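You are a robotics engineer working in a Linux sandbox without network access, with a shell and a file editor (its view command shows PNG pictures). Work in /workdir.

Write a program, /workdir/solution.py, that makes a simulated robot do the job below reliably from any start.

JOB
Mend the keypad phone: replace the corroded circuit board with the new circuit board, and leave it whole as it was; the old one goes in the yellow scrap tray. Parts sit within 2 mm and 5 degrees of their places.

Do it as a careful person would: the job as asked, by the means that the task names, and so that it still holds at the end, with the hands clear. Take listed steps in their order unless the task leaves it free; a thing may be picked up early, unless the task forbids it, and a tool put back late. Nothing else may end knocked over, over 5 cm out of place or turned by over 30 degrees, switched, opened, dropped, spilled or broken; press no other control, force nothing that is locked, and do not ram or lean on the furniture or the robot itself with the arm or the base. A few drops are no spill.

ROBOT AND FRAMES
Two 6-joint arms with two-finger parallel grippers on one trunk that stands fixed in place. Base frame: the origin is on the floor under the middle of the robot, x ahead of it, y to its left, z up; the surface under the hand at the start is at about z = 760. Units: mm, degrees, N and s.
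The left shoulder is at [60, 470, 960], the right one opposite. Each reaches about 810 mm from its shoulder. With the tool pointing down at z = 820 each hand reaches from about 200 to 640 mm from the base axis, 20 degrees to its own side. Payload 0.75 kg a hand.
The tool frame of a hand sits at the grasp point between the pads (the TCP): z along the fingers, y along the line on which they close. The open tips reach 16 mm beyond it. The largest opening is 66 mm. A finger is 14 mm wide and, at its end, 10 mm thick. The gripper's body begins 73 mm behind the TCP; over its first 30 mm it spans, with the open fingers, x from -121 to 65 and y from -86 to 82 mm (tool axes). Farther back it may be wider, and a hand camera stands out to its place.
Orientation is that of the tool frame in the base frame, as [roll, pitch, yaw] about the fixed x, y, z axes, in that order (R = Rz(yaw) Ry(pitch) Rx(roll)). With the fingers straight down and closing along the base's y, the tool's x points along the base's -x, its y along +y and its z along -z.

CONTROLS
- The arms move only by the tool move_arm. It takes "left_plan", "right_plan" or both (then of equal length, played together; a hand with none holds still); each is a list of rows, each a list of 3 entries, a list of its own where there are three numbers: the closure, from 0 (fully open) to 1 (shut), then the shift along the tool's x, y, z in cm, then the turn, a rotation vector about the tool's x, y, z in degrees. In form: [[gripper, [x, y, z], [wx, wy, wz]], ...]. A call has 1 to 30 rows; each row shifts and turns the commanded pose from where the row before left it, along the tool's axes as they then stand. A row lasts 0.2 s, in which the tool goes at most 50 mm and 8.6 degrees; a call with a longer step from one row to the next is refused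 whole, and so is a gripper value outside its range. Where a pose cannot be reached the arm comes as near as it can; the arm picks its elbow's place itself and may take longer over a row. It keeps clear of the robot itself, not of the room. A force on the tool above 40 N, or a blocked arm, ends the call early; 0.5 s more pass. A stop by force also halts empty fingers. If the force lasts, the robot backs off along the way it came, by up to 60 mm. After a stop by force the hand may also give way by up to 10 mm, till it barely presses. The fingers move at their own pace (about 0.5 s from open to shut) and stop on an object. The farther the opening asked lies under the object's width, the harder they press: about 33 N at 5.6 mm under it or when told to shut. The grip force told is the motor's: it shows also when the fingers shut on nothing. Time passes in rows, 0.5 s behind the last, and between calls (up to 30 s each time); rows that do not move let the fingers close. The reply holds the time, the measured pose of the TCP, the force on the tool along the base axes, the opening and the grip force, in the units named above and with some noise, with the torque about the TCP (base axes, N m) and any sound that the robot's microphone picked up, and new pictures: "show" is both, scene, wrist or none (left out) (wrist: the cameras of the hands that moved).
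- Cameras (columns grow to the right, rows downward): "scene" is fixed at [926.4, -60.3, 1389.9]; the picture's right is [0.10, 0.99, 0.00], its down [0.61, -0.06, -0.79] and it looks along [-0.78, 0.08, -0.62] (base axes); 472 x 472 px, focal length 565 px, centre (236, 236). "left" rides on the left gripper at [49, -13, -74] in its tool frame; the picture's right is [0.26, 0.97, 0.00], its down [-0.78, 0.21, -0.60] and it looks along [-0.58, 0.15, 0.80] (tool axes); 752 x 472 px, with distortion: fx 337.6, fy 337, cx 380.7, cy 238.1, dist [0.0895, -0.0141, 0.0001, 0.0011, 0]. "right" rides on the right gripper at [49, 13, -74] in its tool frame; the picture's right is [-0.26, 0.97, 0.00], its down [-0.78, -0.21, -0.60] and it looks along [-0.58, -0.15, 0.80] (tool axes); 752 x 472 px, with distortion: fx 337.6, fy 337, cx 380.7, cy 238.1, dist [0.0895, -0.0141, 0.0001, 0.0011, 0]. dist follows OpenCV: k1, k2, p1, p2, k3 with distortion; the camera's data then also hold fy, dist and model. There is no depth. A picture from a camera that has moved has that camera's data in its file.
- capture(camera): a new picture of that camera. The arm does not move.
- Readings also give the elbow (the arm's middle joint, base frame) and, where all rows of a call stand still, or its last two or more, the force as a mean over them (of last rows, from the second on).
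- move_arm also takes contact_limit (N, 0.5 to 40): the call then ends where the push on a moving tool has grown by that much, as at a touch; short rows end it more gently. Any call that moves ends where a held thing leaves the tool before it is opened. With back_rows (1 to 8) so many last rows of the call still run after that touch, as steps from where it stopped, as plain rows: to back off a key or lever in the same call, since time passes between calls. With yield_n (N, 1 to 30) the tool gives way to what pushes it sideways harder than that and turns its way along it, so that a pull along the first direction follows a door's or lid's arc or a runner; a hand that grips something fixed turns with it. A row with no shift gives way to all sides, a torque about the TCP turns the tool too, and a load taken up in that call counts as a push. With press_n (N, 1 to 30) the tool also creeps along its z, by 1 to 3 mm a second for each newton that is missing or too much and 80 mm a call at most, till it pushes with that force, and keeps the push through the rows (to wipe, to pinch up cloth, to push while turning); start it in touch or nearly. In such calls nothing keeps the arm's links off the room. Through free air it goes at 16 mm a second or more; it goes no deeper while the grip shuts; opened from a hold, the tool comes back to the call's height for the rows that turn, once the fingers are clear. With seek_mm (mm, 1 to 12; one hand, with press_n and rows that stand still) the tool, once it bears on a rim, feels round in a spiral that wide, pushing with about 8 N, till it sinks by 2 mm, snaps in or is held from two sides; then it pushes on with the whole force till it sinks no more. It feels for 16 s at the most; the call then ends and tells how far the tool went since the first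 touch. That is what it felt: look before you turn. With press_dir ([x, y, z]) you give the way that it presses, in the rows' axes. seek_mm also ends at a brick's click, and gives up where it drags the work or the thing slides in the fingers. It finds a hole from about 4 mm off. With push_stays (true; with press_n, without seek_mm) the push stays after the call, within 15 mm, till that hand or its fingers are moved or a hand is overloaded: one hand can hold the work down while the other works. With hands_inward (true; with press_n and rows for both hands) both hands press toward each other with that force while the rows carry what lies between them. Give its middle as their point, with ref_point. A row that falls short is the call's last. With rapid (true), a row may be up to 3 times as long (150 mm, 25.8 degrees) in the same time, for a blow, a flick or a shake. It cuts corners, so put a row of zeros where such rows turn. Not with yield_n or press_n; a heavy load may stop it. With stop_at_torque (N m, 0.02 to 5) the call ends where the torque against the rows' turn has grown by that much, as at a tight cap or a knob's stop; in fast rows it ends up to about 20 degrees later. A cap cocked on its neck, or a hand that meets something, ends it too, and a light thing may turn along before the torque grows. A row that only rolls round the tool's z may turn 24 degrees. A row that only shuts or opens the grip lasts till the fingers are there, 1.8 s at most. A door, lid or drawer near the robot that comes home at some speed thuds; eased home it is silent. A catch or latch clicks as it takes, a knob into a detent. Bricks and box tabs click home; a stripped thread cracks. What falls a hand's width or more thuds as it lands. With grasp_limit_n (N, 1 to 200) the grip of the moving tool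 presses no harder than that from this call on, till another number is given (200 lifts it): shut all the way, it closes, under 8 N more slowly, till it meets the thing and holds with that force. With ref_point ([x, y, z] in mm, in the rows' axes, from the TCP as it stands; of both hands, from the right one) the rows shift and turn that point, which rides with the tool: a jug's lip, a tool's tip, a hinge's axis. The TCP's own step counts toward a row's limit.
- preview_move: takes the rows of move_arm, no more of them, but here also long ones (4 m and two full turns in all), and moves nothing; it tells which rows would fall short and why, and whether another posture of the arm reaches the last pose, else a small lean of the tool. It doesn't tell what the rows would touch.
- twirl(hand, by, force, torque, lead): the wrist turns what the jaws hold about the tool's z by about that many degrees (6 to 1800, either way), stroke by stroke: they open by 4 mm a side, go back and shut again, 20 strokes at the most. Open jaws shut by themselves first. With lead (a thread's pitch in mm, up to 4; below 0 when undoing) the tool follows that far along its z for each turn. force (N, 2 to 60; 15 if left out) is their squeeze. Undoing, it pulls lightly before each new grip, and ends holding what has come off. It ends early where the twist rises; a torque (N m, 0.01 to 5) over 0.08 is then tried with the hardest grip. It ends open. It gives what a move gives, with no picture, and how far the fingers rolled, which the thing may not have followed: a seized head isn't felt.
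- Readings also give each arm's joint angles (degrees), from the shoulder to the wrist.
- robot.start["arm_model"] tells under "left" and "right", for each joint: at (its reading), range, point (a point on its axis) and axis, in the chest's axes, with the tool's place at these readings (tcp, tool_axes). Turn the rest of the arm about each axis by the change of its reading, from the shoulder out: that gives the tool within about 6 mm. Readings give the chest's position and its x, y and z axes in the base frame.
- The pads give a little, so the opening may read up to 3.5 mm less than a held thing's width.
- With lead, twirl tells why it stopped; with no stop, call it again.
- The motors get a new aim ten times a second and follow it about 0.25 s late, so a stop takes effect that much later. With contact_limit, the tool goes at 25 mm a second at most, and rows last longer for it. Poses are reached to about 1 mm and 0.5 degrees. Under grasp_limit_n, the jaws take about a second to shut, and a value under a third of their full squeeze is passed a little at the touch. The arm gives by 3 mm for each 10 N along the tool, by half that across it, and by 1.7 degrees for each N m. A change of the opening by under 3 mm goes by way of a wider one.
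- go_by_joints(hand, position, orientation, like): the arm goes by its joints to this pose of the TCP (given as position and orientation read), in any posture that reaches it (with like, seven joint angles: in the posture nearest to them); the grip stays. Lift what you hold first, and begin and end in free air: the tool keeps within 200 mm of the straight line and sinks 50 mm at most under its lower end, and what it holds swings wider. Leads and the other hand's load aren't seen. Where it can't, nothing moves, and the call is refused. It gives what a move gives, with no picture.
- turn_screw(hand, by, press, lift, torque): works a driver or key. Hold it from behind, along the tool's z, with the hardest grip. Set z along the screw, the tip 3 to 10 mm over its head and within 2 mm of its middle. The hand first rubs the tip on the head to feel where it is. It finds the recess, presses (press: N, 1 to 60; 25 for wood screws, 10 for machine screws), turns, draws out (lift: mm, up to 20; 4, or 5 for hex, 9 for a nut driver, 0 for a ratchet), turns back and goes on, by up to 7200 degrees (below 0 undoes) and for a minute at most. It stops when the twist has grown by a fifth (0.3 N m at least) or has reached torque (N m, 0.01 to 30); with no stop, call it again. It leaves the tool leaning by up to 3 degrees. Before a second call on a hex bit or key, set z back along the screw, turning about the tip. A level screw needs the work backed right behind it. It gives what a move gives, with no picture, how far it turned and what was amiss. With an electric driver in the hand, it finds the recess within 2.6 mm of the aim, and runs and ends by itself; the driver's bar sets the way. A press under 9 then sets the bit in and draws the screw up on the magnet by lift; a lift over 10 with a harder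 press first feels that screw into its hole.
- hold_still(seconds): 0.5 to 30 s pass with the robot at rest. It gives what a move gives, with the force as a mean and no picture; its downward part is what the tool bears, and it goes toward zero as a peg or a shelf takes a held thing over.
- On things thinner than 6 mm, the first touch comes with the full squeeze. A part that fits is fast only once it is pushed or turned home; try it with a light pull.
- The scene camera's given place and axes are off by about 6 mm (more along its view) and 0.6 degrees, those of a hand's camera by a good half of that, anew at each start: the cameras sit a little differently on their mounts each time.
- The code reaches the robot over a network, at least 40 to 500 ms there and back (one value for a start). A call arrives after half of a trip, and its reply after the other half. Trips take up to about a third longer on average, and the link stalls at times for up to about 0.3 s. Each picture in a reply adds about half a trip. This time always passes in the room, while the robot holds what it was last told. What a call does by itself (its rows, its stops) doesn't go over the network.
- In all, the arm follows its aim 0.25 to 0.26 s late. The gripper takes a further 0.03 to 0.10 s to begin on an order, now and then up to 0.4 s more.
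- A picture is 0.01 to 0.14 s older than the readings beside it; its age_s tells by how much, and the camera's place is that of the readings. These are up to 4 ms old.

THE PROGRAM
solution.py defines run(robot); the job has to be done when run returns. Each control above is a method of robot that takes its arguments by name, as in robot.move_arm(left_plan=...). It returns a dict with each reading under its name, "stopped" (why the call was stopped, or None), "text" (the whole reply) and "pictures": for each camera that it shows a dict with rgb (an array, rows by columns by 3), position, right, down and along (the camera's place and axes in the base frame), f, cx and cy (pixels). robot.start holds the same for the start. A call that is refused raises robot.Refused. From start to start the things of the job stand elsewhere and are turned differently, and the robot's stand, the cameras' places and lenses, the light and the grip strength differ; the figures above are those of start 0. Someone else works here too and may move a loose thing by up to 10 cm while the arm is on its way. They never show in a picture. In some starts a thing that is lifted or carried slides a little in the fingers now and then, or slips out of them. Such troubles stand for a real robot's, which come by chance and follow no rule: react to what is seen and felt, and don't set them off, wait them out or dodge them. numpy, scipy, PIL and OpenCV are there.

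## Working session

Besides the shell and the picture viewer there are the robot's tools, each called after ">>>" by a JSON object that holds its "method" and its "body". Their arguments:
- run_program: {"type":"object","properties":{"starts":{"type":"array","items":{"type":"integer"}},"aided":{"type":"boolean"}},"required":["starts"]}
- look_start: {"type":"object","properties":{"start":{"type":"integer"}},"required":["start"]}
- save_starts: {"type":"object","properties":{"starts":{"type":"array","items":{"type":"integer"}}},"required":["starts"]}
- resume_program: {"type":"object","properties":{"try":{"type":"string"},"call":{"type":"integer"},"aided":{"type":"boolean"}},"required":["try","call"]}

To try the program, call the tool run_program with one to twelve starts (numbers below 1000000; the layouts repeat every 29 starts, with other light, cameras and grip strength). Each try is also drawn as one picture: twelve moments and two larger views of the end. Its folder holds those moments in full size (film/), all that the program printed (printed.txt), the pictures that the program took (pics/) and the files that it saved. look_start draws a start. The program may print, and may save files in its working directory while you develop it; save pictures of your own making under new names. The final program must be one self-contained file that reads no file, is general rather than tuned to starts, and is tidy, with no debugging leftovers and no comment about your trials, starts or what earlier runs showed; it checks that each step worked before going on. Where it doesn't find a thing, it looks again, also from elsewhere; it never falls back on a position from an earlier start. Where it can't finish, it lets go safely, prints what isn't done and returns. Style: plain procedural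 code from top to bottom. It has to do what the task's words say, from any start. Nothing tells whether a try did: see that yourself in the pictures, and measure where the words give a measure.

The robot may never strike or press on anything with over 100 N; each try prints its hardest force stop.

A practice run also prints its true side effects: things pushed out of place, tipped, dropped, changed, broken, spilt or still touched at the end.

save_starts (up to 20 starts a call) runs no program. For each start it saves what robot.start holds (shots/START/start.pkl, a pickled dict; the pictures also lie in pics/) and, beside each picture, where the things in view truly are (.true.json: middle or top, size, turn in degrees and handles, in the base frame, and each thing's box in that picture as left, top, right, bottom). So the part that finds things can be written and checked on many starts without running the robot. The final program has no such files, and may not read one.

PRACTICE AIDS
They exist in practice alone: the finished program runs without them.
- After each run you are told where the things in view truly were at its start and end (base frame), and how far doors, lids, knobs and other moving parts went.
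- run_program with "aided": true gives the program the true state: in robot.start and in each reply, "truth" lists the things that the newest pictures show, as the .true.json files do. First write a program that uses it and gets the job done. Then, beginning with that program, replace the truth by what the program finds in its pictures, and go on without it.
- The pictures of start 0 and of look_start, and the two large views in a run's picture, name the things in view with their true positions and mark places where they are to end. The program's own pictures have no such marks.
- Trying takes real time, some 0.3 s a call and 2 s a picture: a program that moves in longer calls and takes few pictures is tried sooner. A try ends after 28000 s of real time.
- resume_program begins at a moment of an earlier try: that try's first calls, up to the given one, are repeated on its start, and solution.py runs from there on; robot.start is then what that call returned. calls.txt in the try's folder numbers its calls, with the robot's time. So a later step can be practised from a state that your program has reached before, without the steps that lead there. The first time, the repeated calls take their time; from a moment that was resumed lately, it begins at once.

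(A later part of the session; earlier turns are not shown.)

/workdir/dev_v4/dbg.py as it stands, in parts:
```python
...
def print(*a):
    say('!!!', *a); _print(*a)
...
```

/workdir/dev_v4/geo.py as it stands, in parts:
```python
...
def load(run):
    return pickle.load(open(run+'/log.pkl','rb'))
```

```bash
cd /workdir; sed -n 291,545p dev/p5_do.py
```

```text
        watch_held(world, arm)
        note(world, arm, 'carry', leg[-1], tool(arm) @ arm['held'], extra=unpose(inv(arm['held']) @ inv(DOWN)))  #DBG


def release(world, arm):
    name = arm['holds']
    world['places'][name] = tool(arm) @ arm['held']
    arm['holds'] = None
    set_grip(arm, THINGS[name]['gap'])
    move(arm, pulled_in(arm, shifted(tool(arm), z=24)), pace=8)


def lower(world, arm, place):
    """Lower the held part until it bears, and let go."""
    for _ in range(3):
        move(arm, shifted(place, z=-12) @ inv(arm['held']), pace=2.5, free=False, contact_limit=4)
        note(world, arm, 'lower', place, tool(arm) @ arm['held'])  #DBG
        if not is_holding(arm) or (tool(arm) @ arm['held'])[2, 3] < place[2, 3] + 4:
            break
    release(world, arm)


def lay_down(world, arm, place):
    carry(world, arm, shifted(place, z=16))
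    lower(world, arm, place)


def lay_in_tray(world, arm, x, turn):
    change = np.inf
    for height in (44, 28, 28, 28, 28):
        place = final_pose(world, arm, arm['holds'], x, turn, 'tray')
        if place is None:
            raise Trouble('the tray is out of reach')
        if change < 3:
            return lower(world, arm, place)
        carry(world, arm, place @ pose(z=height))
        change = watch(world, arm, 'tray', afresh=height > 28) + (height - 28)
        note(world, arm, 'tray', world['places']['tray'], tool(arm) @ arm['held'])  #DBG
    raise Trouble('the hand does not get over the tray')


def seat_error(world, name, place):
    """How far a part's corners are beside their places in the phone, and how far above."""
    miss = corners(name, inv(seat_of(world, name)) @ place) - corners(name, np.eye(4))
    return np.abs(miss[:, :2]).max(), miss[:, 2]


def lay_in_seat(world, arm):
    """Steer the held part by eye until it hangs just over its seat, and let it sink in."""
    name, height = arm['holds'], 8.0
    carry(world, arm, level(seat_of(world, name), TABLE + over_phone(world)))
    sight_holder(world, arm)
    for attempt in range(30):
        move(arm, shifted(seat_of(world, name), z=height) @ inv(arm['held']), pace=6, show=True)
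        watch_held(world, arm)
        sight_holder(world, arm)
        aside, above = seat_error(world, name, tool(arm) @ arm['held'])
        note(world, arm, 'seat%.0f' % height, seat_of(world, name), tool(arm) @ arm['held'])  #DBG
        hover = max(HOVER, TIP - inv(arm['held'])[2, 3] + 0.7)
        if aside < 0.6 + 0.03 * attempt and above.max() < hover + 2:
            return release(world, arm)
        if aside < 2.5:
            height = hover
    raise Trouble('the %s does not come over its seat' % name)


def loose_catches(world, names):
    """How many of these parts' catches are open, by the snaps and pops that were heard."""
    shut = 0
    for sound in world['sounds']:
        shut = max(shut + sound.count('snap') - sound.count('pop'), 0)
    return max(sum('presses' in THINGS[name] for name in names) - shut, 0)


def press_home(world, name):
    """Press a part with the fingertips, at its middle and then at its ends, until it snaps in."""
    arm = world['busy']
    arm['grip'] = 0.6
    for x, height in THINGS[name]['presses'] * 2:
        top = pulled_in(arm, seat_of(world, name) @ pose(x, 0, height + TIP) @ DOWN)
        move(arm, shifted(top, z=12), pace=12)
        touch_down(arm, top, 7)
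        note(world, arm, 'press', top @ inv(DOWN))  #DBG
        move(arm, shifted(tool(arm), z=14), pace=4)
        if not loose_catches(world, world['seated'] + [name]):
            return


def recover(world):
    """After trouble, lay down what a hand still holds and lift the hand clear."""
    arm = world['busy']
    if arm is None:
        return
    try:
        if is_holding(arm):
            lay_down(world, arm, best_spot(world, arm, arm['holds'], inv(arm['held']), 'aside')[0])
    except Trouble as trouble:
        print(trouble)
    try:
        if is_holding(arm):
            lower(world, arm, level(tool(arm) @ arm['held'], TABLE))
        elif arm['holds']:
            world['lost'][arm['holds']], arm['holds'] = tool(arm) @ arm['held'], None
            set_grip(arm, min(opening(arm) + 8, OPEN))
        move(arm, pulled_in(arm, shifted(tool(arm), z=max(TABLE + 95 - tool(arm)[2, 3], 5))), pace=15)
    except Trouble as trouble:
        print(trouble)


def lies_at(world, name, target):
    """Whether a part, as last seen, lies where it should."""
    place = world['places'].get(name)
    if place is None:
        return False
    if target == 'seat':
        aside, above = seat_error(world, name, place)
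        play, rise = (2.2, 3.5) if 'presses' in THINGS[name] else (1.4, 1.3)
        return aside < play and above.max() < rise
    if target == 'tray':
        return (np.abs(corners(name, inv(world['places']['tray']) @ place)) < [73, 41, 18]).all()
    clear = np.abs(inv(world['places']['holder']) @ place)[:2, 3] @ [0.7, 1] > 75 and not inside(world, name, 'tray', 20)
    return clear and corners(name, place)[:, 2].max() < TABLE + 20


def bring(world, name, target, failed):
    """Take a part and bring it to the target, or to the table if one grasp cannot do that."""
    for _ in range(6):
        way = plan(world, name, target, failed)
        if way is not None:
            arm, turn = way['arm'], way['turn']
            say('PLAN', name, target, arm['hand'], way['x'], turn, 'direct' if way['end'] is not None else 'table', '%.1f short %.1f' % (way['cost'], way['short']))  #DBG
            place = free_spot(world, arm, name, way['grasp'], target) if way['end'] is None else None
            change = look_at(world, arm, name, turn, 85)
            way = plan(world, name, target, failed)
        on_table = name not in world['seated'] and not inside(world, name, 'tray') and not inside(world, name, 'holder')
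        if on_table and (way is None or way['short'] > THINGS[name]['size'][2] - 1.5 and slope(place_of(world, name)) < 5
                         or len(failed) > 2):
            slide(world, name)
            failed.clear()
        elif way is None:
            raise Trouble('the %s is out of reach' % name)
        elif change < 30 and way['arm'] is arm and way['turn'] == turn and (way['end'] is not None or place is not None):
            break
    else:
        raise Trouble('no grasp suits the %s' % name)
    if way['end'] is None and not can_work(arm, place @ way['grasp']):
        place = best_spot(world, arm, name, way['grasp'], target)[0]
    failed.append((way['x'], turn))
    take(world, name, way)
    failed.clear()
    if way['end'] is None:
        say('spot', place[:2, 3], heading(place))  #DBG
        lay_down(world, arm, place)
    elif target == 'tray':
        lay_in_tray(world, arm, way['x'], turn)
    else:
        lay_in_seat(world, arm)
    return way['end'] is not None


def is_home(world, name):
    """Whether a part lies in its seat with all catches shut; it is pressed in first if only its own are open."""
    parts = world['seated'] + [name]
    if lies_at(world, name, 'seat') and loose_catches(world, parts) and not loose_catches(world, world['seated']):
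        press_home(world, name)
        inspect(world, name)
    return lies_at(world, name, 'seat') and not loose_catches(world, parts)


def transfer(world, name, target):
    """Get a part into its seat, into the tray or aside; False if it will not go into its seat or one below has come loose."""
    failed, misses, amiss = [], 0, False
    for _ in range(14):
        try:
            find_all(world, ['holder'] + ['tray'] * (target == 'tray'))
            if place_of(world, name) is None:
                find(world, name)
                inspect(world, name)
            if amiss or not lies_at(world, name, target):
                misses += bring(world, name, target, failed)
            inspect(world, name)
            amiss = not (is_home(world, name) if target == 'seat' else lies_at(world, name, target))
            if not amiss or target == 'seat' and (misses >= 3 or loose_catches(world, world['seated'])):
                return not amiss
        except Trouble as trouble:
            print(trouble)
            recover(world)
            amiss = False
    raise Trouble('the %s could not be moved to its place' % name)


# ---------------------------------------------------------------- the job

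def take_stock(world):
    """Find all that the job needs before anything is touched."""
    for _ in range(3):
        try:
            find_all(world, ['holder', 'tray', 'new board'])
            return look_for_rest(world, scene_view(world))
        except Trouble as trouble:
            print(trouble)
    raise Trouble('not all things of the job are found')


def reassemble(world):
    """Seat the parts in turn; where one will not go in, lay it aside and see to the one below."""
    for _ in range(10):
        name = STACK[len(world['seated'])]
        if transfer(world, name, 'seat'):
            del world['places'][name]
            world['seated'].append(name)
            if world['seated'] == STACK:
                return
        else:
            transfer(world, name, 'aside')
            for below in world['seated'][-1:]:
                unseat(world, below)
    raise Trouble('the parts do not go into their seats')


def run(robot):
    sounds = []
    arms = {hand: make_arm(robot, hand, sounds) for hand in ('left', 'right')}
    world = dict(robot=robot, arms=arms, sounds=sounds, busy=None, places={}, lost={}, missed=[],
                 seated=['old board', 'frame', 'battery', 'cover'], ground=np.full((len(GRID_X), len(GRID_Y)), UNSEEN))
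    to_do = ['open the phone', 'put the old board in the tray', 'fit the new board and close the phone']
    try:
        for arm in arms.values():
            rest_arm(arm)
            calibrate(arm)
        take_stock(world)
        for name in ('cover', 'battery', 'frame'):
            transfer(world, name, 'aside')
        to_do.pop(0)
        transfer(world, 'old board', 'tray')
        to_do.pop(0)
        reassemble(world)
        to_do[:] = ['keep the old board in the tray']
        transfer(world, 'old board', 'tray')
        to_do.pop(0)
    except Trouble as trouble:
        print(trouble)
        recover(world)
    except Exception:  #DBG
        import traceback; print(traceback.format_exc()[-600:])  #DBG
    for arm in arms.values():
        try:
            rest_arm(arm)
        except Trouble as trouble:
            print(trouble)
    print('Not done: ' + '; '.join(to_do) if to_do else 'The phone is mended and the old board is in the tray.')
    dump()  #DBG
```

```bash
cd /workdir; grep -n -B6 -A6 '!!!' runs/039_start82/trace.txt | cut -c1-210 | head -90
```

```text
64- 47  316 r take0  [ 0.4  0.2 -0.1 -0.2  0.1  0.1] F [0. 1. 1.] o 48.1   hol 0.88/0.69 
65- 48  318 r grip   [334.4  36.2 802.8  -0.2   0.1  -2. ] F [-1. -2.  0.] o 40.7   
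66- 49  320 r lift   [333.7  35.6 813.9  -0.5   0.4  -2. ] F [-1. -3.  0.] o 40.7   old 0.83/0.71 [ 0.3  0.1 -0.4 -0.4 -0.4  0.1]
67- 50  325 r carry  [ 7.4 -1.4  2.7  0.1 -0.3 -0.4] F [-1. -3. -1.] o 40.7   old 0.75/0.79 [-11.6   0.   16.7  -0.5  -0.1   0.5]
68- 51  328 r carry  [ 1.5 -0.3 -2.  -0.2  0.3  0.3] F [ 0.  1. -1.] o 40.7   old 0.73/0.76 [-12.   -0.   16.8  -0.1  -0.3   0.4]
69- 52  333 r carry  [-2.5 -1.  -1.8 -0.1 -0.1  0. ] F [-1.  0. -1.] o 40.7   old 0.89/0.60 [-11.9  -0.1  16.9  -0.1  -0.    0.3]
70:!!! the tray is not where it was
71:!!! the old board has slipped
72- 53  354 r lower  [ 1.4 -0.1 20.1  0.4 -0.6 -0.2] F [-1. -1.  2.] o 40.7 stopped in row 16   tra 0.20/0.53 old 0.70/0.24 old 0.70/0.22 old 0.70/0.22 old 0.40/0.04 old 0.41/0.12 
73- 54  356 r lower  [ 0.2 -0.5 20.8  0.2 -0.1 -0.2] F [-1. -2.  0.] o 40.7 stopped in row 3 (  
74- 55  358 r lower  [-0.5 -0.6 20.   0.2  0.1  0. ] F [0. 0. 3.] o 40.7 stopped in row 3 (  
75- 56  367 r survey [ 314.4 -160.9  999.     0.1    0.    50.4] F [0. 1. 1.] o 65.8   
76-find tray [ 351.2 -115.9]  tra m1.02 0.87/0.67 [ 332.7 -137.5  745.3    1.1    1.4   -2.1]
77-find tray False  tra m0.32 0.27/0.28 [ 297.  -108.8  754.6    9.9    8.5 -119.1]
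--
90- 68  403 r carry  [-0.7  0.6  0.4 -0.2 -0.4  0.2] F [-2. -2. -1.] o 40.9   old 0.92/0.77 [-11.9   0.1  16.7  -0.   -0.   -0.2]
91- 69  403 r tray   [-0.6  1.4 31.4 -0.1 -0.5  0.3] F [-2. -2. -1.] o 40.9   tra 0.89/0.85 
92- 70  407 r lower  [ 1.1  1.1  3.5  0.3 -0.6  0.3] F [-1. -1.  1.] o 40.9 stopped in row 12   
93- 71  413 r look   [-33.6   5.3  58.5  -0.6   0.3   0.1] F [1. 3. 0.] o 47.8   old 0.91/0.83 tra 0.89/0.55 old 0.91/0.83 old board moved 5 slope 0.5
94-PLAN new board seat left -20 0 direct 0.6 short 0.0
95- 72  426 l look   [-29.7   2.   85.9  -3.7   0.5   0.9] F [1. 0. 0.] o 48.2   new 0.86/0.83 res 0.88/0.92 new 0.93/0.89 new board moved 5 slope 3.5
96:!!! the new board is not where it was
97- 73  438 l survey [ 397.4  258.4 1000.7   -0.1   -0.2  -31.8] F [ 1. -1. -1.] o 66.1   new 0.24/0.36 
98-find new board [444.6 229.1]  new m1.19 0.93/0.89 [ 416.7  241.2  774.6   -3.5   -3.9 -175.4]
99- 74  445 l look   [  36.7    0.9   65.4   -2.5   -4.7 -179.9] F [0. 1. 0.] o 47.9   new 0.86/0.76 res 0.86/0.94 new 0.90/0.80 new board moved 10 slope 3.5
100-PLAN new board seat left -12 0 direct 0.2 short 0.0
101- 75  454 l look   [-31.6   8.9  88.2  -2.5   1.8   0.7] F [0. 0. 1.] o 47.9   new 0.94/0.83 res 0.92/0.95 new 0.93/0.85 new board moved 5 slope 3.2
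102- 76  457 l take24 [-1.9  0.1 25.7  0.   0.1 -0.3] F [ 1. -1.  0.] o 47.9   new 0.94/0.86 
--
177-147  671 l check  [-0.6  0.   2.  -0.1  0.5  0.1] F [-1.  2.  0.] o 64.2   hol 0.94/0.82 cover 0.6 [1.5 1.5 2.5 2.5]
178-    heard: snap 678
179-148  678 l press  [ 2.4 -1.1 -2.2 -0.3 -0.2  0. ] F [-2.  2.  4.] o 26.6 stopped in row 11   
180-149  682 l look   [-36.3  -0.1  55.6  -0.1  -0.4  -0.1] F [ 1. -1.  0.] o 64.2   cov 0.93/0.83 cover moved 1 slope 0.5
181-150  682 l check  [-0.2 -0.2  0.8  0.2  0.4  0. ] F [ 1. -1.  0.] o 64.2   hol 0.92/0.81 cover 0.3 [0.2 0.4 1.3 1.1]
182-151  691 r look   [-32.3  -1.3  57.8  -0.2   0.2  -0.1] F [0. 2. 0.] o 47.8   old 0.91/0.83 tra 0.91/0.55 old 0.91/0.83 old board moved 0 slope 0.4
183:!!! The phone is mended and the old board is in the tray.
```

```bash
cd /workdir; grep -n -B5 -A5 '!!! the' runs/039_start73/trace.txt | cut -c1-210 | head -90
```

```text
86- 68  341 l look   [  25.1   12.2   98.3   -0.6   -1.1 -179.7] F [ 3. -2.  1.] o 48.1   new 0.64/0.83 res 0.84/0.88 new 0.64/0.83 new board moved 22 slope 1.1
87- 69  350 l take24 [ 1.5 -2.6 23.3  2.7 -1.  -0.1] F [1. 0. 0.] o 48.1   new 0.66/0.77 
88- 70  352 l take9  [0.8 0.3 7.3 0.  0.2 0.2] F [ 1. -1.  0.] o 48.1   new 0.61/0.76 
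89- 71  354 l take0  [ 1.4 -0.7 -1.1  0.2  0.   0.1] F [-1.  0.  0.] o 48.1   new 0.63/0.74 
90- 72  356 l grip   [ 504.7  166.4  777.5   -1.9    3.6 -174.3] F [-1.  1.  0.] o 40.8   
91:!!! the new board has slipped
92- 73  376 l carry  [ 0.6 -0.4 -0.9 -1.5  1.2  0.7] F [ 3. -2. -1.] o 40.8   new 0.57/0.76 new 0.56/0.76 new 0.57/0.76 new 0.37/0.46 new 0.43/0.66 new 0.60/0.83 [-19.6  -0.5  15.8   1.6  -1.   -0.5]
93:!!! the new board has slipped
94- 74  385 l lower  [ 0.1 -1.4 10.6 -0.3 -0.2 -0.3] F [ 1. -1.  1.] o 41.0 stopped in row 20   new 0.57/0.85 new 0.58/0.85 new 0.58/0.85 new 0.58/0.85 new 0.41/0.65 
95- 75  386 l lower  [ 1.5 -1.5 10.  -0.5 -0.5 -0.2] F [-1.  0.  4.] o 41.0 stopped in row 3 (  
96- 76  388 l lower  [ 1.  -0.7 10.3 -0.2 -0.3  0. ] F [-1.  1.  0.] o 41.0 stopped in row 3 (  
97-PLAN new board seat left -12 0 direct 0.2 short 0.0
98- 77  395 l look   [  29.3    3.1   85.9    0.1   -2.2 -179.3] F [ 1. -1.  0.] o 48.0   new 0.94/0.89 res 0.91/0.93 new 0.95/0.90 new board moved 3 slope 1.5
--
116- 95  442 l seat3  [0.4 0.2 2.2 0.4 0.1 0.4] F [ 0. -1.  0.] o 39.0   new 0.82/0.85 hol 0.87/0.84 
117- 96  447 l look   [-32.6   1.3  55.3  -0.7   0.   -0.2] F [ 0.  0. -1.] o 48.0   new 0.90/0.84 new board moved 3 slope 0.9
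118- 97  447 l check  [ 0.3  0.3 -0.9  0.9  0.2  0.6] F [ 0.  0. -1.] o 48.0   hol 0.94/0.88 new board 0.9 [-1.5 -0.8 -0.4 -1.1]
119-PLAN frame seat left -18 0 direct 0.0 short 0.0
120- 98  452 l look   [-38.5  -3.3  85.   -0.5  -0.9  -0.1] F [1. 0. 0.] o 63.0   fra 0.95/0.88 frame moved 1 slope 1.0
121:!!! the frame is not where it was
122- 99  459 l survey [ 467.7  389.1 1000.5   -0.2   -0.1  -11.5] F [ 0.  0. -2.] o 65.9   fra 0.02/-0.19 
123-find frame [523.  378.1]  fra m1.22 0.96/0.89 [586.7 424.5 762.1  -0.    1.8   0.7]
124-100  465 l look   [-37.5  -0.5  56.5   0.   -0.1   0.1] F [ 0. -1.  0.] o 63.1   fra 0.95/0.88 frame moved 3 slope 0.2
125-PLAN frame seat left -18 0 direct 3.3 short 0.0
126-101  467 l look   [-37.3  -0.4  82.4  -0.2  -0.4   0.1] F [1. 0. 0.] o 63.1   fra 0.96/0.88 frame moved 0 slope 0.8
--
147-PLAN battery seat left 0 0 direct 0.0 short 0.0
148-121  521 l look   [-25.9  -0.7  85.3  -0.5   0.5  -0.3] F [-1.  0. -2.] o 50.2   bat 0.88/0.94 battery moved 1 slope 0.1
149-122  524 l take25 [-0.4 -0.9 28.9 -0.6 -0.2 -0.2] F [-2.  0. -1.] o 50.2   bat 0.91/0.94 
150-123  526 l take0  [-0.5 -0.1  0.2  0.1  0.2  0.3] F [ 0.  0. -1.] o 50.2   bat 0.92/0.92 
151-124  528 l grip   [410.  368.9 778.3  -0.1   0.1   0.4] F [0. 0. 0.] o 38.9   
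152:!!! the left hand was stopped: stopped in row 9 (left hand): the held thing left the tool; the commanded pose is now the measured one
153-125  538 l survey [354.1 386.5 999.4   0.1   0.1 -16.1] F [ 2.  0. -1.] o 66.1   
154-find battery [408.4 370. ]  bat m1.15 0.88/0.94 [410.5 370.8 759.1  -1.4   2.5   0.8]
155-126  544 l look   [-21.6   0.7  56.1   0.   -0.2   0.3] F [ 0.  1. -1.] o 49.8   bat 0.88/0.93 battery moved 3 slope 0.2
156-PLAN battery seat left 0 0 direct 3.0 short 0.0
157-127  546 l look   [-23.    0.8  85.2   0.   -0.2   0. ] F [3. 0. 0.] o 49.8   bat 0.88/0.95 battery moved 0 slope 0.3
```

```bash
cd /workdir; sed -n 70,100p runs/039_start73/trace.txt | cut -c1-220; cat tmp/v1.py; python tmp/v1.py 039_start73 67 68 71 73 76 77
```

```text
 53  297 r look   [-31.9  -2.   83.5   0.1   1.1   0.2] F [ 0.  1. -1.] o 48.3   old 0.93/0.85 old board moved 3 slope 0.5
 54  300 r take24 [ 1.1 -1.9 26.  -0.1  0.  -0.2] F [-1. -1.  0.] o 48.3   old 0.93/0.80 
 55  302 r take9  [ 1.5 -0.3 11.3  0.  -0.4  0. ] F [-1. -1. -1.] o 48.3   old 0.93/0.78 
 56  303 r take0  [ 1.3 -0.2  1.8  0.1 -0.3  0. ] F [-1.  0.  0.] o 48.3   old 0.92/0.75 
 57  305 r take0  [-0.5 -0.4  0.1 -0.2  0.1  0. ] F [ 0. -1. -1.] o 48.3   old 0.91/0.75 
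 58  306 r grip   [289.    3.1 774.3   0.   -0.8  89.8] F [1. 1. 0.] o 41.2   
 59  309 r lift   [287.6   1.6 787.6  -0.3  -0.3  90. ] F [0. 1. 0.] o 41.2   old 0.92/0.69 [-0.7  0.1 -0.  -0.1  0.1 -0.1]
 60  312 r carry  [-0.1 -0.3  1.6 -0.2  0.   0. ] F [0. 2. 0.] o 41.2   old 0.77/0.40 [-12.7   0.1  17.   -0.1   0.1  -0.1]
 61  314 r carry  [ 0.3  0.8  0.2  0.  -0.1 -0.1] F [-2. -2. -1.] o 41.2   old 0.85/0.60 [-12.7   0.1  16.9  -0.    0.1  -0.1]
 62  321 r carry  [-1.1  0.6 -2.2  0.   2.4  0. ] F [1. 1. 0.] o 41.2   old 0.90/0.83 [-13.2   0.1  17.2   0.   -1.9  -0.1]
 63  321 r tray   [  1.8  -1.5  49.   -5.   -1.4 179.9] F [1. 1. 0.] o 41.2   tra 0.88/0.89 
 64  323 r carry  [ 1.5  2.7  3.   0.7 -0.2  0. ] F [2. 2. 0.] o 41.2   old 0.92/0.86 [-13.1   0.1  17.1  -0.1  -1.8  -0. ]
 65  323 r tray   [ -0.6  -2.7  34.4   0.3   1.  180. ] F [2. 2. 0.] o 41.2   tra 0.88/0.89 
 66  327 r lower  [-0.1  2.1  1.1  0.5  0.  -0.1] F [2. 1. 4.] o 41.2 stopped in row 14   
 67  332 r look   [-31.9   1.8  55.2  -1.1   0.4  -0.7] F [-1.  1.  0.] o 47.8   old 0.93/0.85 tra 0.92/0.58 old 0.93/0.85 old board moved 1 slope 1.2
PLAN new board seat left -20 0 direct 1.3 short 0.0
 68  341 l look   [  25.1   12.2   98.3   -0.6   -1.1 -179.7] F [ 3. -2.  1.] o 48.1   new 0.64/0.83 res 0.84/0.88 new 0.64/0.83 new board moved 22 slope 1.1
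 69  350 l take24 [ 1.5 -2.6 23.3  2.7 -1.  -0.1] F [1. 0. 0.] o 48.1   new 0.66/0.77 
 70  352 l take9  [0.8 0.3 7.3 0.  0.2 0.2] F [ 1. -1.  0.] o 48.1   new 0.61/0.76 
 71  354 l take0  [ 1.4 -0.7 -1.1  0.2  0.   0.1] F [-1.  0.  0.] o 48.1   new 0.63/0.74 
 72  356 l grip   [ 504.7  166.4  777.5   -1.9    3.6 -174.3] F [-1.  1.  0.] o 40.8   
!!! the new board has slipped
 73  376 l carry  [ 0.6 -0.4 -0.9 -1.5  1.2  0.7] F [ 3. -2. -1.] o 40.8   new 0.57/0.76 new 0.56/0.76 new 0.57/0.76 new 0.37/0.46 new 0.43/0.66 new 0.60/0.83 [-19.6  -0.5  15.8   1.6  -1.   -0.5]
!!! the new board has slipped
 74  385 l lower  [ 0.1 -1.4 10.6 -0.3 -0.2 -0.3] F [ 1. -1.  1.] o 41.0 stopped in row 20   new 0.57/0.85 new 0.58/0.85 new 0.58/0.85 new 0.58/0.85 new 0.41/0.65 
 75  386 l lower  [ 1.5 -1.5 10.  -0.5 -0.5 -0.2] F [-1.  0.  4.] o 41.0 stopped in row 3 (  
 76  388 l lower  [ 1.  -0.7 10.3 -0.2 -0.3  0. ] F [-1.  1.  0.] o 41.0 stopped in row 3 (  
PLAN new board seat left -12 0 direct 0.2 short 0.0
 77  395 l look   [  29.3    3.1   85.9    0.1   -2.2 -179.3] F [ 1. -1.  0.] o 48.0   new 0.94/0.89 res 0.91/0.93 new 0.95/0.90 new board moved 3 slope 1.5
 78  404 l take24 [ 0.9  0.3 24.7  1.   0.5 -0.5] F [-2.  1.  0.] o 48.0   new 0.86/0.81 
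 79  406 l take9  [-0.4  0.2  9.1  0.5  0.1  0.1] F [0. 0. 0.] o 48.0   new 0.87/0.79 
exec(open('/workdir/dev/off.py').read())
L=pickle.load(open('/workdir/runs/%s/log.pkl'%sys.argv[1],'rb'))
ks=[int(a) for a in sys.argv[2:]]
ims=[draw(picof(L[k]),[f for n,f in L[k]['fits']][-3:],sc=1) for k in ks]
mont(ims,2,labels=['%d %s'%(k,L[k]['tag']) for k in ks])Traceback (most recent call last):
  File "/workdir/tmp/v1.py", line 4, in <module>
    ims=[draw(picof(L[k]),[f for n,f in L[k]['fits']][-3:],sc=1) for k in ks]
         ~~~~^^^^^^^^^^^^^^^^^^^^^^^^^^^^^^^^^^^^^^^^^^^^^^^^^^^
  File "<string>", line 8, in draw
TypeError: 'NoneType' object is not subscriptable
```

View /workdir/tmp/a.png

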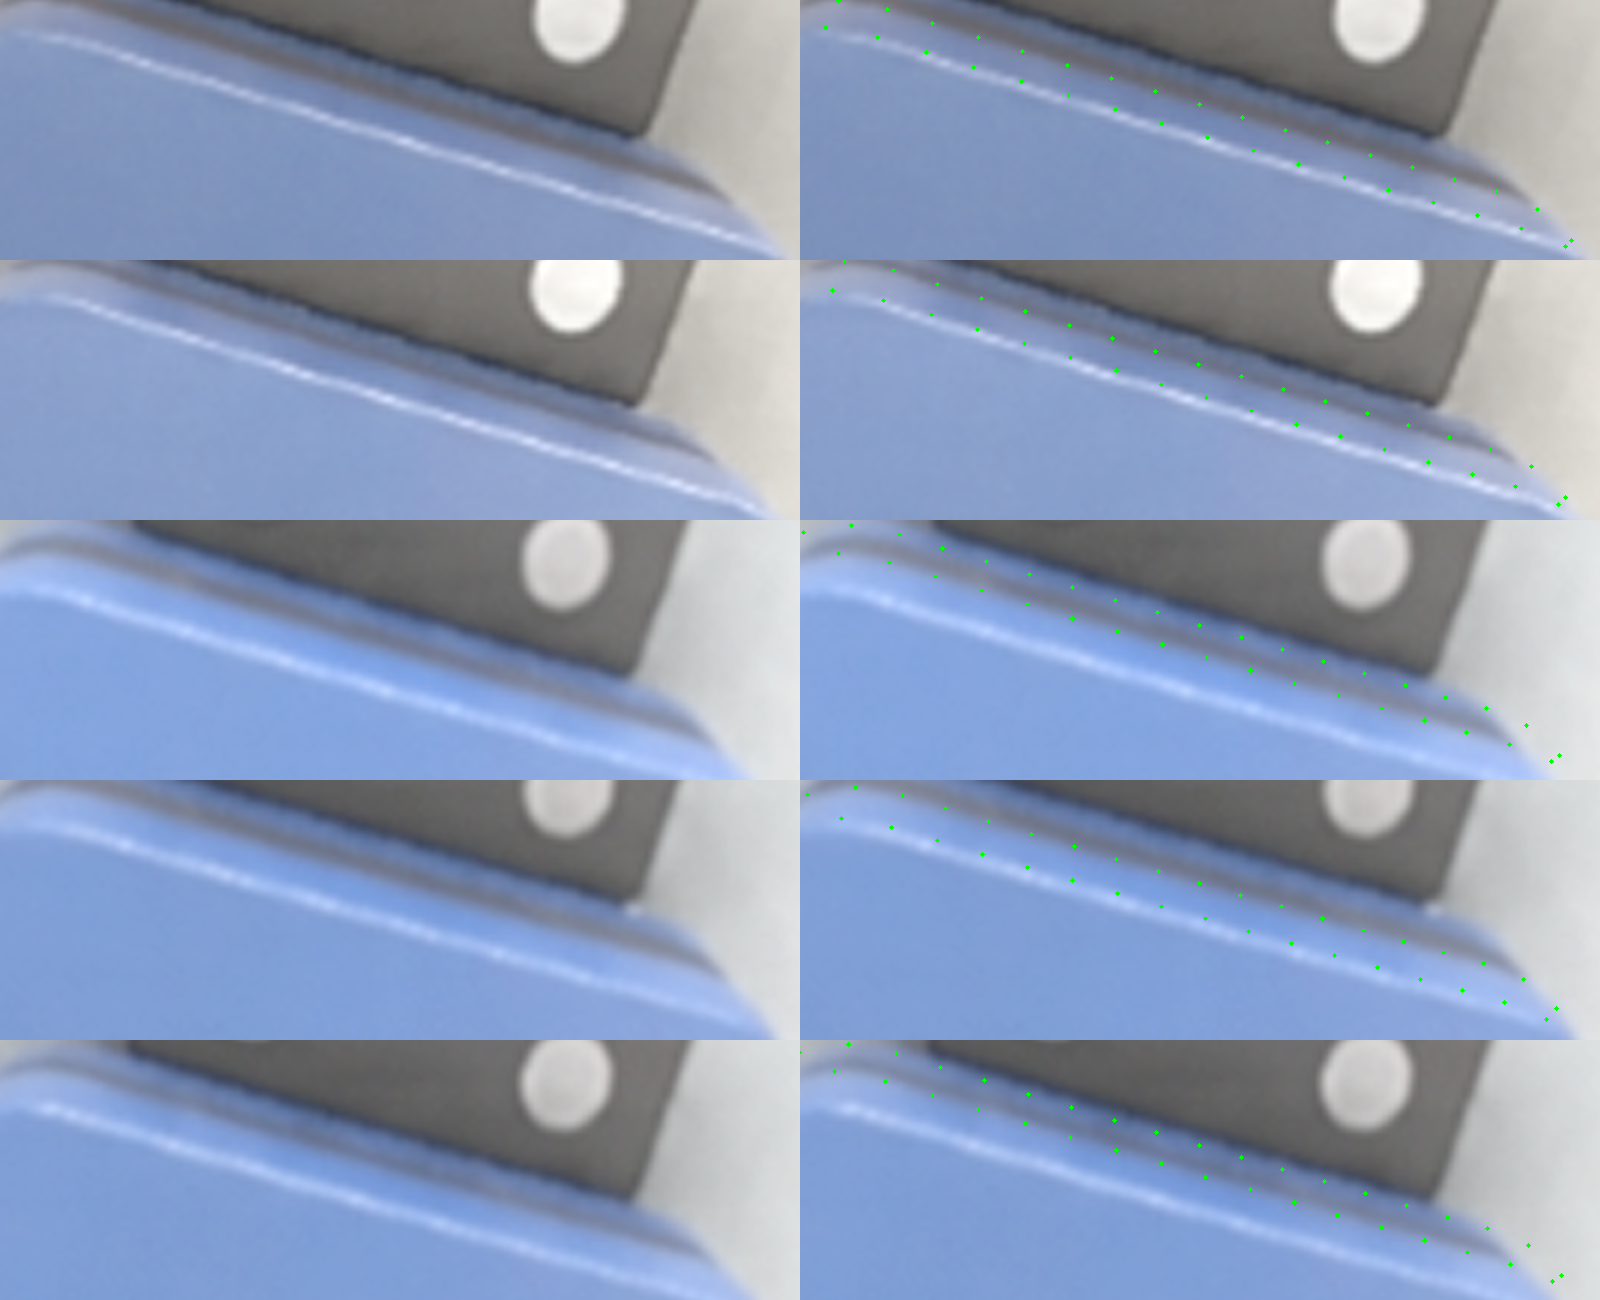

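```bash
cd /workdir; python tmp/v1.py 039_start73 68 71 73 77
```

```text
(no output)
```

View /workdir/tmp/a.png

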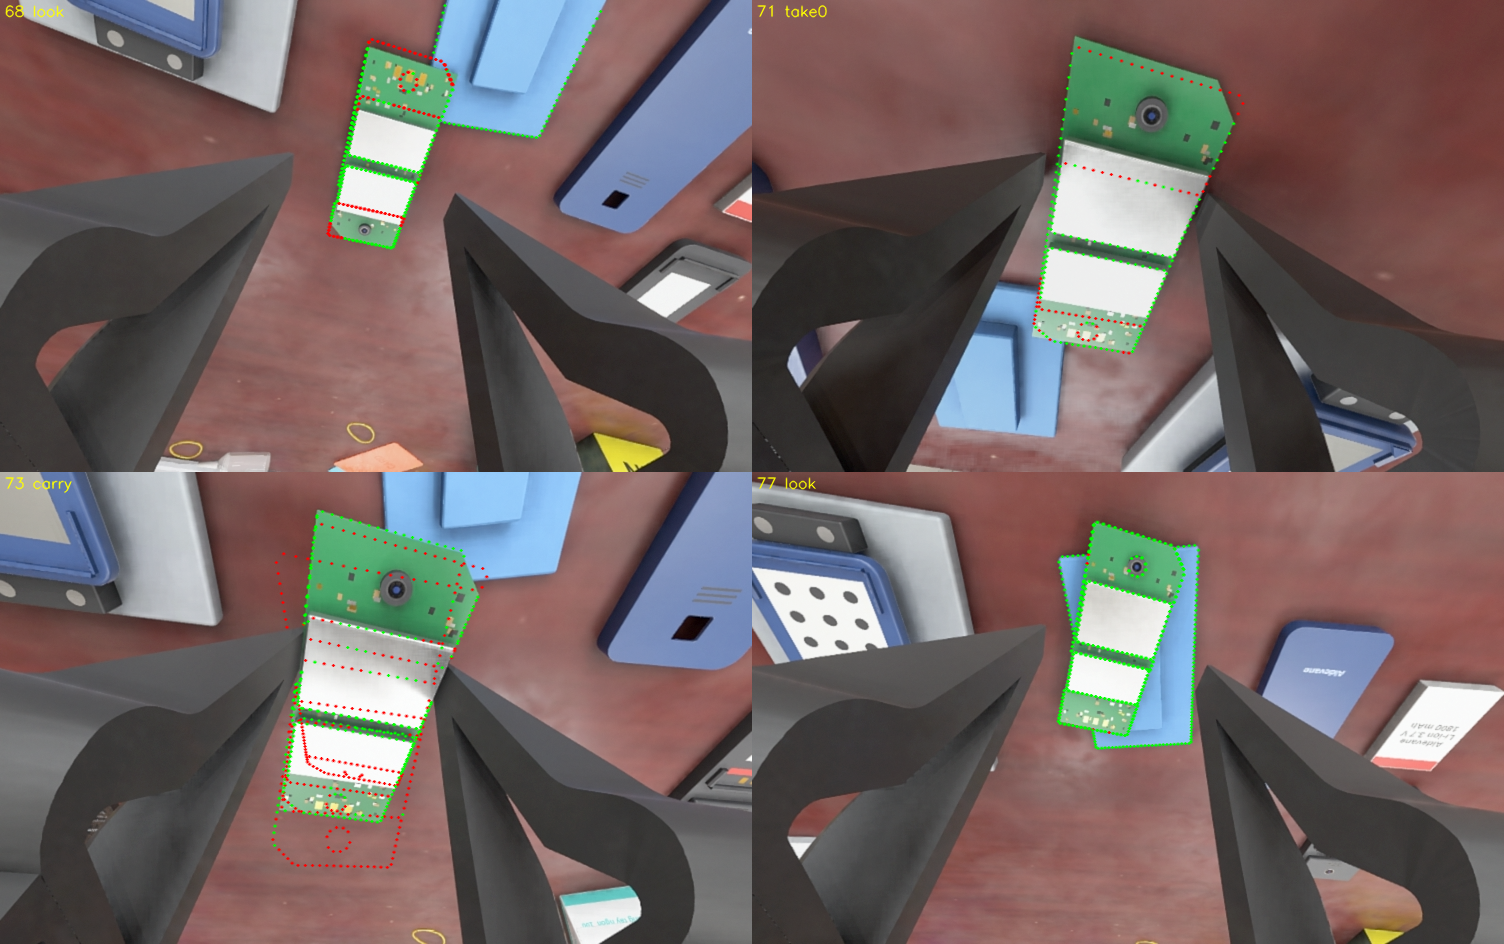

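```bash
cd /workdir; sed -n 72,90p runs/039_start82/trace.txt | cut -c1-200; ls runs/039_start82/pics | wc -l; grep -n "" runs/039_start82/calls.txt | sed -n 1,5p; cat tmp/h.py; cat dev/off.py
```

```text
 53  354 r lower  [ 1.4 -0.1 20.1  0.4 -0.6 -0.2] F [-1. -1.  2.] o 40.7 stopped in row 16   tra 0.20/0.53 old 0.70/0.24 old 0.70/0.22 old 0.70/0.22 old 0.40/0.04 old 0.41/0.12 
 54  356 r lower  [ 0.2 -0.5 20.8  0.2 -0.1 -0.2] F [-1. -2.  0.] o 40.7 stopped in row 3 (  
 55  358 r lower  [-0.5 -0.6 20.   0.2  0.1  0. ] F [0. 0. 3.] o 40.7 stopped in row 3 (  
 56  367 r survey [ 314.4 -160.9  999.     0.1    0.    50.4] F [0. 1. 1.] o 65.8   
find tray [ 351.2 -115.9]  tra m1.02 0.87/0.67 [ 332.7 -137.5  745.3    1.1    1.4   -2.1]
find tray False  tra m0.32 0.27/0.28 [ 297.  -108.8  754.6    9.9    8.5 -119.1]
PLAN old board tray right 20 0 direct 0.6 short 0.0
 57  377 r look   [-7.3 25.4 99.8 -7.6 10.1 -2.6] F [1. 0. 0.] o 47.6   old 0.87/0.73 tra 0.89/0.60 old 0.88/0.77 old board moved 19 slope 12.9
 58  381 r take23 [ 2.9  1.6 17.2 -1.7 -1.6  0.9] F [0. 1. 0.] o 47.6   old 0.73/0.58 
 59  384 r take8  [-0.5  1.2  9.   0.1  0.   0.2] F [-1. -1.  0.] o 47.6   old 0.78/0.57 
 60  386 r take8  [ 0.   1.7  9.4  0.1 -0.1  0.3] F [0. 1. 0.] o 47.6   old 0.77/0.58 
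 61  388 r take8  [ 0.4  0.8  9.1 -0.1 -0.2  0. ] F [0. 0. 0.] o 47.6   old 0.77/0.58 
 62  390 r take0  [-0.1 -0.1 -1.2 -0.2 -0.1 -0.1] F [-1. -1.  0.] o 47.6   old 0.74/0.52 
 63  392 r grip   [ 337.2 -144.8  788.3   11.9   -5.2   34.7] F [0. 0. 1.] o 40.9   
 64  395 r lift   [ 337.1 -145.4  802.    11.8   -5.2   34.7] F [-1. -1.  0.] o 40.9   old 0.90/0.56 [-0.   0.1 -1.  -0.3 -0.2 -0.1]
 65  397 r carry  [ 0.  -0.1 -1.1  0.1  0.   0. ] F [-2. -1. -1.] o 40.9   old 0.91/0.58 [-12.1   0.2  16.9  -0.3  -0.2  -0.1]
 66  401 r carry  [ 0.8  0.6  0.   0.   0.  -0.1] F [0. 1. 0.] o 40.9   old 0.92/0.66 [-12.1   0.1  16.7  -0.2  -0.3  -0.1]
 67  401 r tray   [ 2.   5.7 44.7  0.1  0.2 -0.8] F [0. 1. 0.] o 40.9   tra 0.86/0.83 
 68  403 r carry  [-0.7  0.6  0.4 -0.2 -0.4  0.2] F [-2. -2. -1.] o 40.9   old 0.92/0.77 [-11.9   0.1  16.7  -0.   -0.   -0.2]
282
1:1 3.5 s move_arm
2:2 5.2 s move_arm
3:3 7.3 s move_arm
4:4 9.4 s move_arm
5:5 13.9 s move_arm
exec(open('/workdir/dev/off.py').read())
import glob,json,time
FITS=[]
def say(*a): pass
exec(open('/workdir/dev/p4_see.py').read())
def entry(l):
    w=dict(places=dict(l['places']),seated=list(l['seated']),lost={},missed=[])
    riders={'fingers':(fingers(l['reading'][l['hand']+'_opening']),inv(l['mount']))}
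    if l['holds']: riders[l['holds']]=THINGS[l['holds']]['solids'],inv(l['mount'])@l['held']
    return w,(picof(l),l['tool']@l['mount'],riders)
def entries(pat):
    for f in sorted(glob.glob('/workdir/runs/%s/log.pkl'%pat)):
        for k,l in enumerate(pickle.load(open(f,'rb'))):
            if l['reading'].get('pictures') and picof(l) is not None: yield f.split('/')[-2],k,l
exec(open('/workdir/dev/p5_do.py').read())
class R: start=pickle.load(open('/workdir/tmp/start.pkl','rb'))
ARMS={h:make_arm(R,h,[]) for h in ('left','right')}
import sys, pickle
sys.path.insert(0,'/workdir/dev')
from mont import mont
from geo import ortho, load
for _f in ('p0_head','p1_arm','p2_fit','p3_models'): exec(open('/workdir/dev/%s.py'%_f).read())
np.set_printoptions(precision=2, suppress=True, linewidth=200)
def draw(pic,fs,sc=2,gamma=.8):
    im=cv2.resize((255*(pic['rgb'][:,:,::-1]/255.)**gamma).astype(np.uint8),None,fx=sc,fy=sc,interpolation=cv2.INTER_CUBIC)
    for f in (fs if isinstance(fs,list) else [fs]):
        if 'dbg' not in f: continue
        uv=(project(pic,apply(f['seen'],f['dbg']['P']))+.5)*sc-.5
        for q,g in zip(uv,f['dbg']['good']): cv2.circle(im,(int(q[0]*16),int(q[1]*16)),14,(0,255,0) if g else (0,0,255),-1,cv2.LINE_AA,4)
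    return im
def calib(q,free,views,iters=4,sigma=(5,5,5,3,3,3),reach=(4,3),psig=3.):
    """views: dict(pic,seen,others,fn)"""
    q=dict(q)
    for it in range(iters):
        n=len(free); H=np.eye(n)/psig**2; b=np.zeros(n); fs=[]
        for v in views:
            g=v['fn']; f=fit(v['pic'],g(q),v['seen'],sigma,v.get('others',()),reaches=reach); fs.append(f)
            if 'dbg' not in f: continue
            d=f['dbg']; M=v['seen']=f['seen']; w=d['ok']*np.clip(1-(d['e']/3)**2,0,1)**2
            uv=project(v['pic'],apply(M,d['P'])); e=((d['uv']-uv)*d['nrm']).sum(1)
            Jp=np.array([((project(v['pic'],apply(M@pose(*x),d['P']))-uv)*d['nrm']).sum(1)*100 for x in .01*np.eye(6)]).T; Jq=[]
            for k in free:
                P=np.vstack([s['edges'] for s in g({**q,k:q[k]+1e-5})])[d['idx'],:3]
                Jq.append(((project(v['pic'],apply(M,P))-uv)*d['nrm']).sum(1)*1e5)
            Jq=np.array(Jq).T; Jq[np.abs(Jq)>100]=0
            Hp=inv((Jp.T*w)@Jp+np.diag(np.array(sigma,float)**-2)); X=(Jq.T*w)@Jp
            H+=(Jq.T*w)@Jq-X@Hp@X.T; b+=(Jq.T*w)@e-X@Hp@((Jp.T*w)@e)
        d=np.linalg.solve(H,b); sd=np.sqrt(np.diag(inv(H)))
        for k,x in zip(free,d): q[k]+=x
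    print(', '.join(f'{k}={q[k]:.2f}({s:.2f})' for k,s in zip(free,sd)))
    print('share',np.array([f['share'] for f in fs]),'rms',np.array([np.sqrt((f['dbg']['e'][f['dbg']['good']]**2).mean()) if 'dbg' in f else 0 for f in fs]))
    return q,fs
def picof(l): return l['reading']['pictures'].get(l['hand'])
def hand_of(l): return [(fingers(l['reading'][l['hand']+'_opening']), inv(l['mount']))]
```

```bash
cd /workdir; cat > tmp/q1.py <<'E'
exec(open('/workdir/dev/off.py').read())
L=pickle.load(open('/workdir/runs/039_start82/log.pkl','rb'))
import glob
ps=sorted(glob.glob('runs/039_start82/pics/*right.png'))
print([p.split('/')[-1][:3] for p in ps])
E
python tmp/q1.py; awk '$2>325 && $2<380' runs/039_start82/calls.txt
```

```text
['000', '008', '009', '010', '085', '086', '088', '089', '090', '091', '094', '095', '096', '097', '098', '106', '109', '110', '111', '112', '113', '114', '117', '118', '119', '120', '124', '225']
70 325.1 s move_arm
71 327.5 s move_arm
72 333.1 s move_arm
73 347.7 s move_arm
74 354.4 s move_arm
75 356.2 s move_arm
76 357.9 s move_arm
77 359.5 s move_arm
78 361.8 s move_arm
79 363.8 s move_arm
80 366.6 s move_arm
81 370.7 s capture
82 377.3 s move_arm
```

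```bash
cd /workdir; python - <<'E'
import cv2,numpy as np
ims=[cv2.imread('runs/039_start82/pics/%03d_right.png'%k) for k in (89,90,91,94)]
cv2.imwrite('tmp/a.png',np.vstack([np.hstack(ims[:2]),np.hstack(ims[2:])]))
E
```

```text
(no output)
```

View /workdir/tmp/a.png

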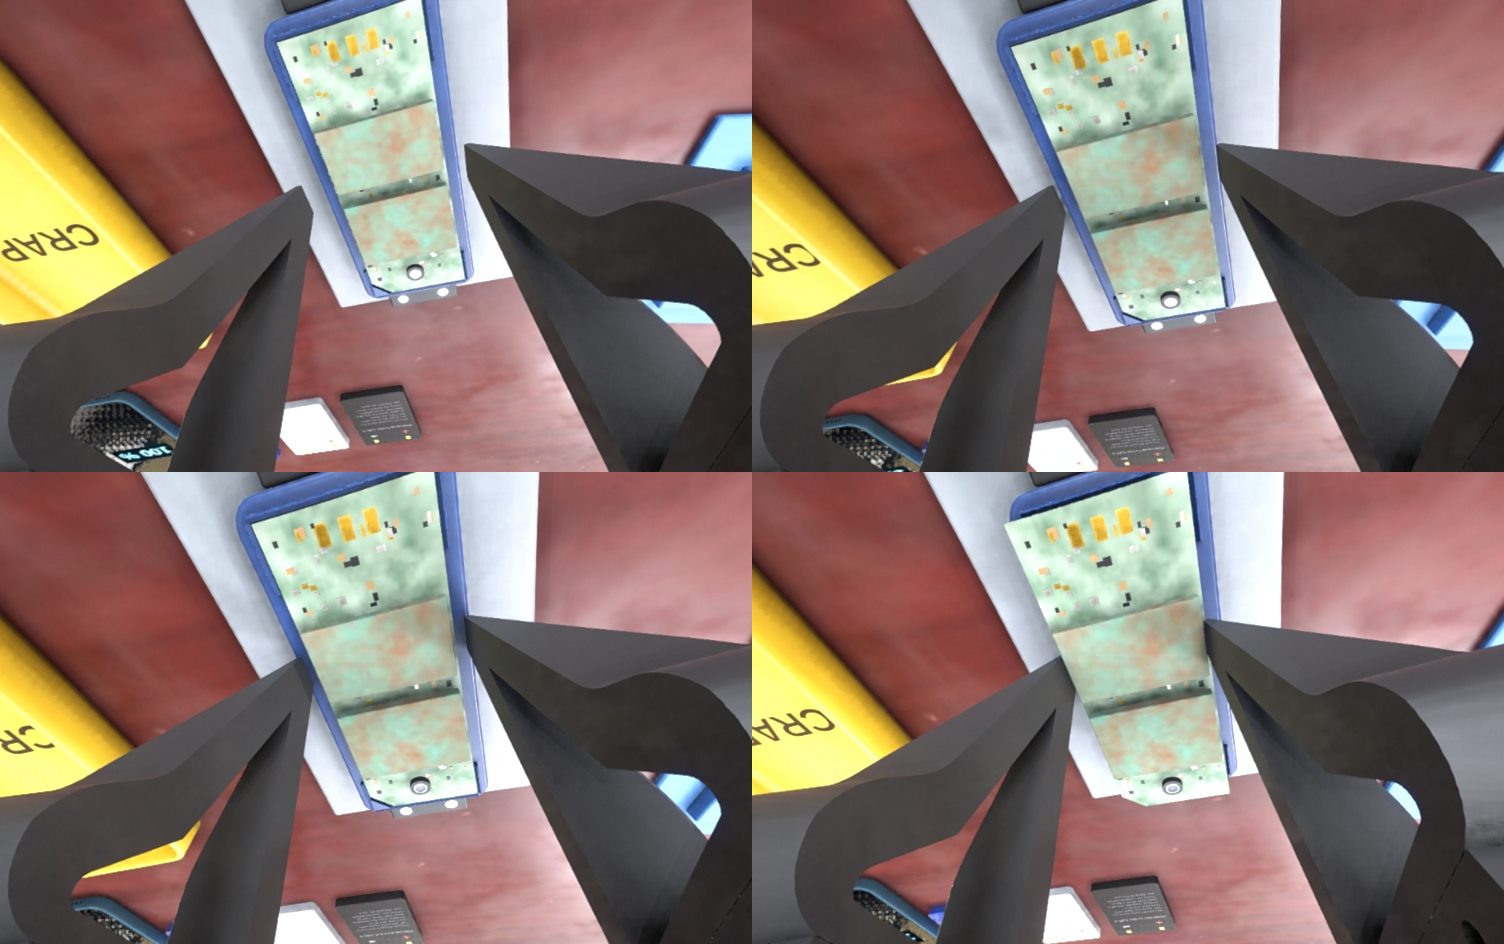

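```bash
cd /workdir; python - <<'E'
import cv2,numpy as np
ims=[cv2.imread('runs/039_start82/pics/%03d_right.png'%k) for k in (97,98,106,109)]
cv2.imwrite('tmp/a.png',np.vstack([np.hstack(ims[:2]),np.hstack(ims[2:])]))
E
```

```text
(no output)
```

View /workdir/tmp/a.png

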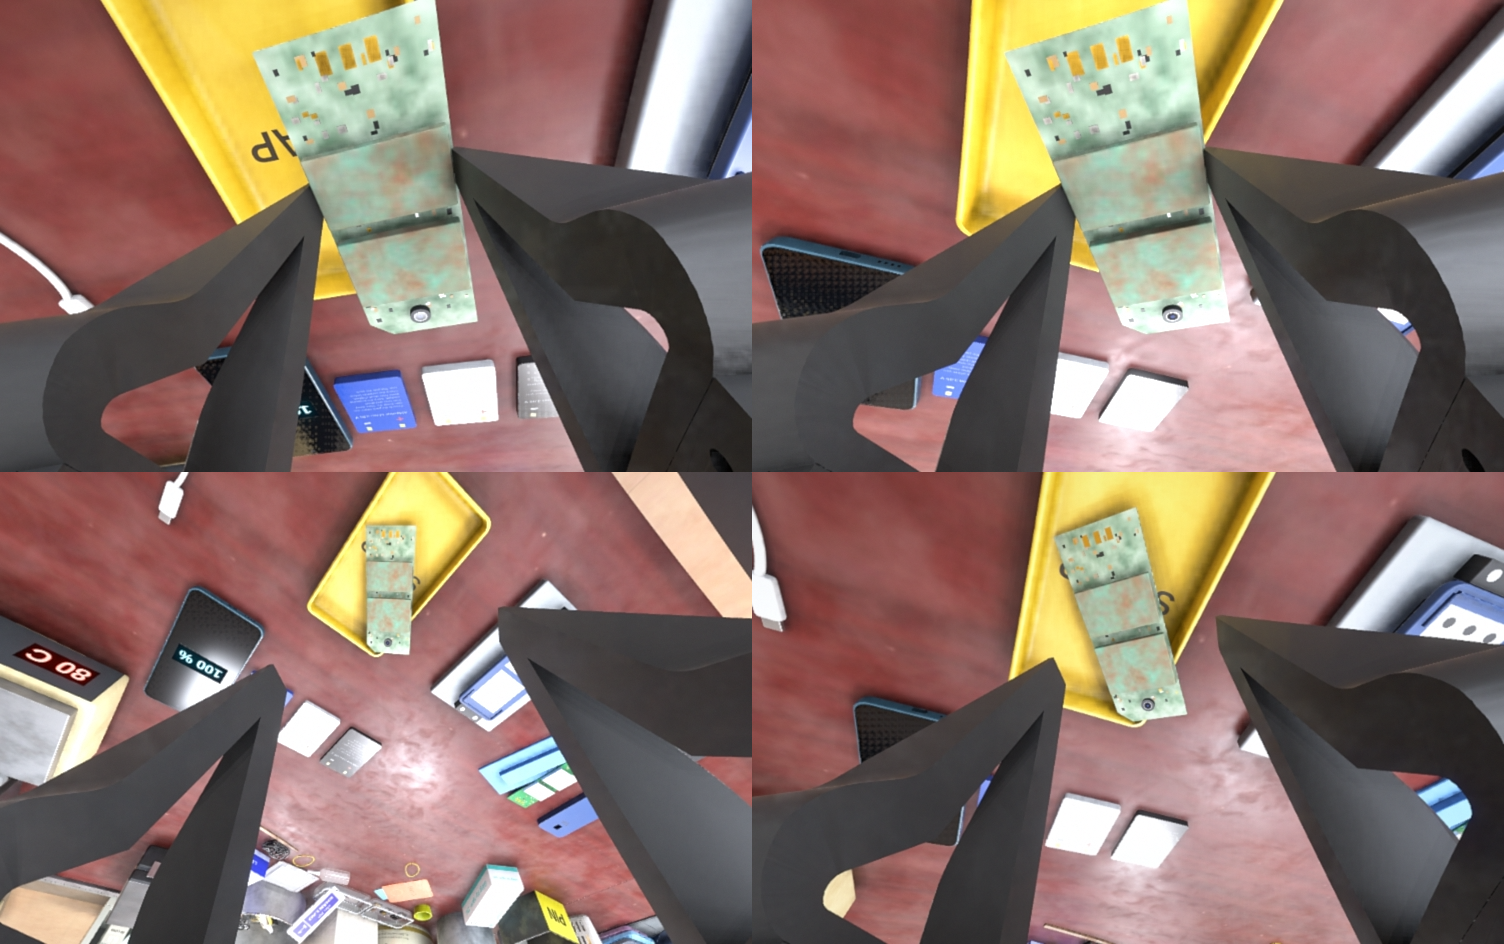

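```bash
cd /workdir; cat > tmp/q2.py <<'E'
import glob,re
n=0;low=[]
for f in sorted(glob.glob('runs/03[4-9]*/trace.txt')):
    L=open(f).read().split('\n')
    for i,l in enumerate(L):
        m=re.match(r'\s*\d+\s+\d+ [lr] (lift|carry|seat\d+|lower|survey|look)',l)
        if not m: continue
        fits=re.findall(r'(cov|bat|fra|old|new) (\d\.\d\d)/(-?\d\.\d\d)',l)
        for nm,s,a in fits:
            n+=1
            if float(s)>0.58 and float(a)<=0.38: low.append((f.split('/')[1],l[:16],nm,s,a,L[i-1][:40] if L[i-1].startswith('!!!') else ''))
print(n)
for x in low: print(*x)
E
python tmp/q2.py
```

```text
4312
039_start82  53  354 r lower old 0.70 0.24 !!! the old board has slipped
039_start82  53  354 r lower old 0.70 0.22 !!! the old board has slipped
039_start82  53  354 r lower old 0.70 0.22 !!! the old board has slipped
```

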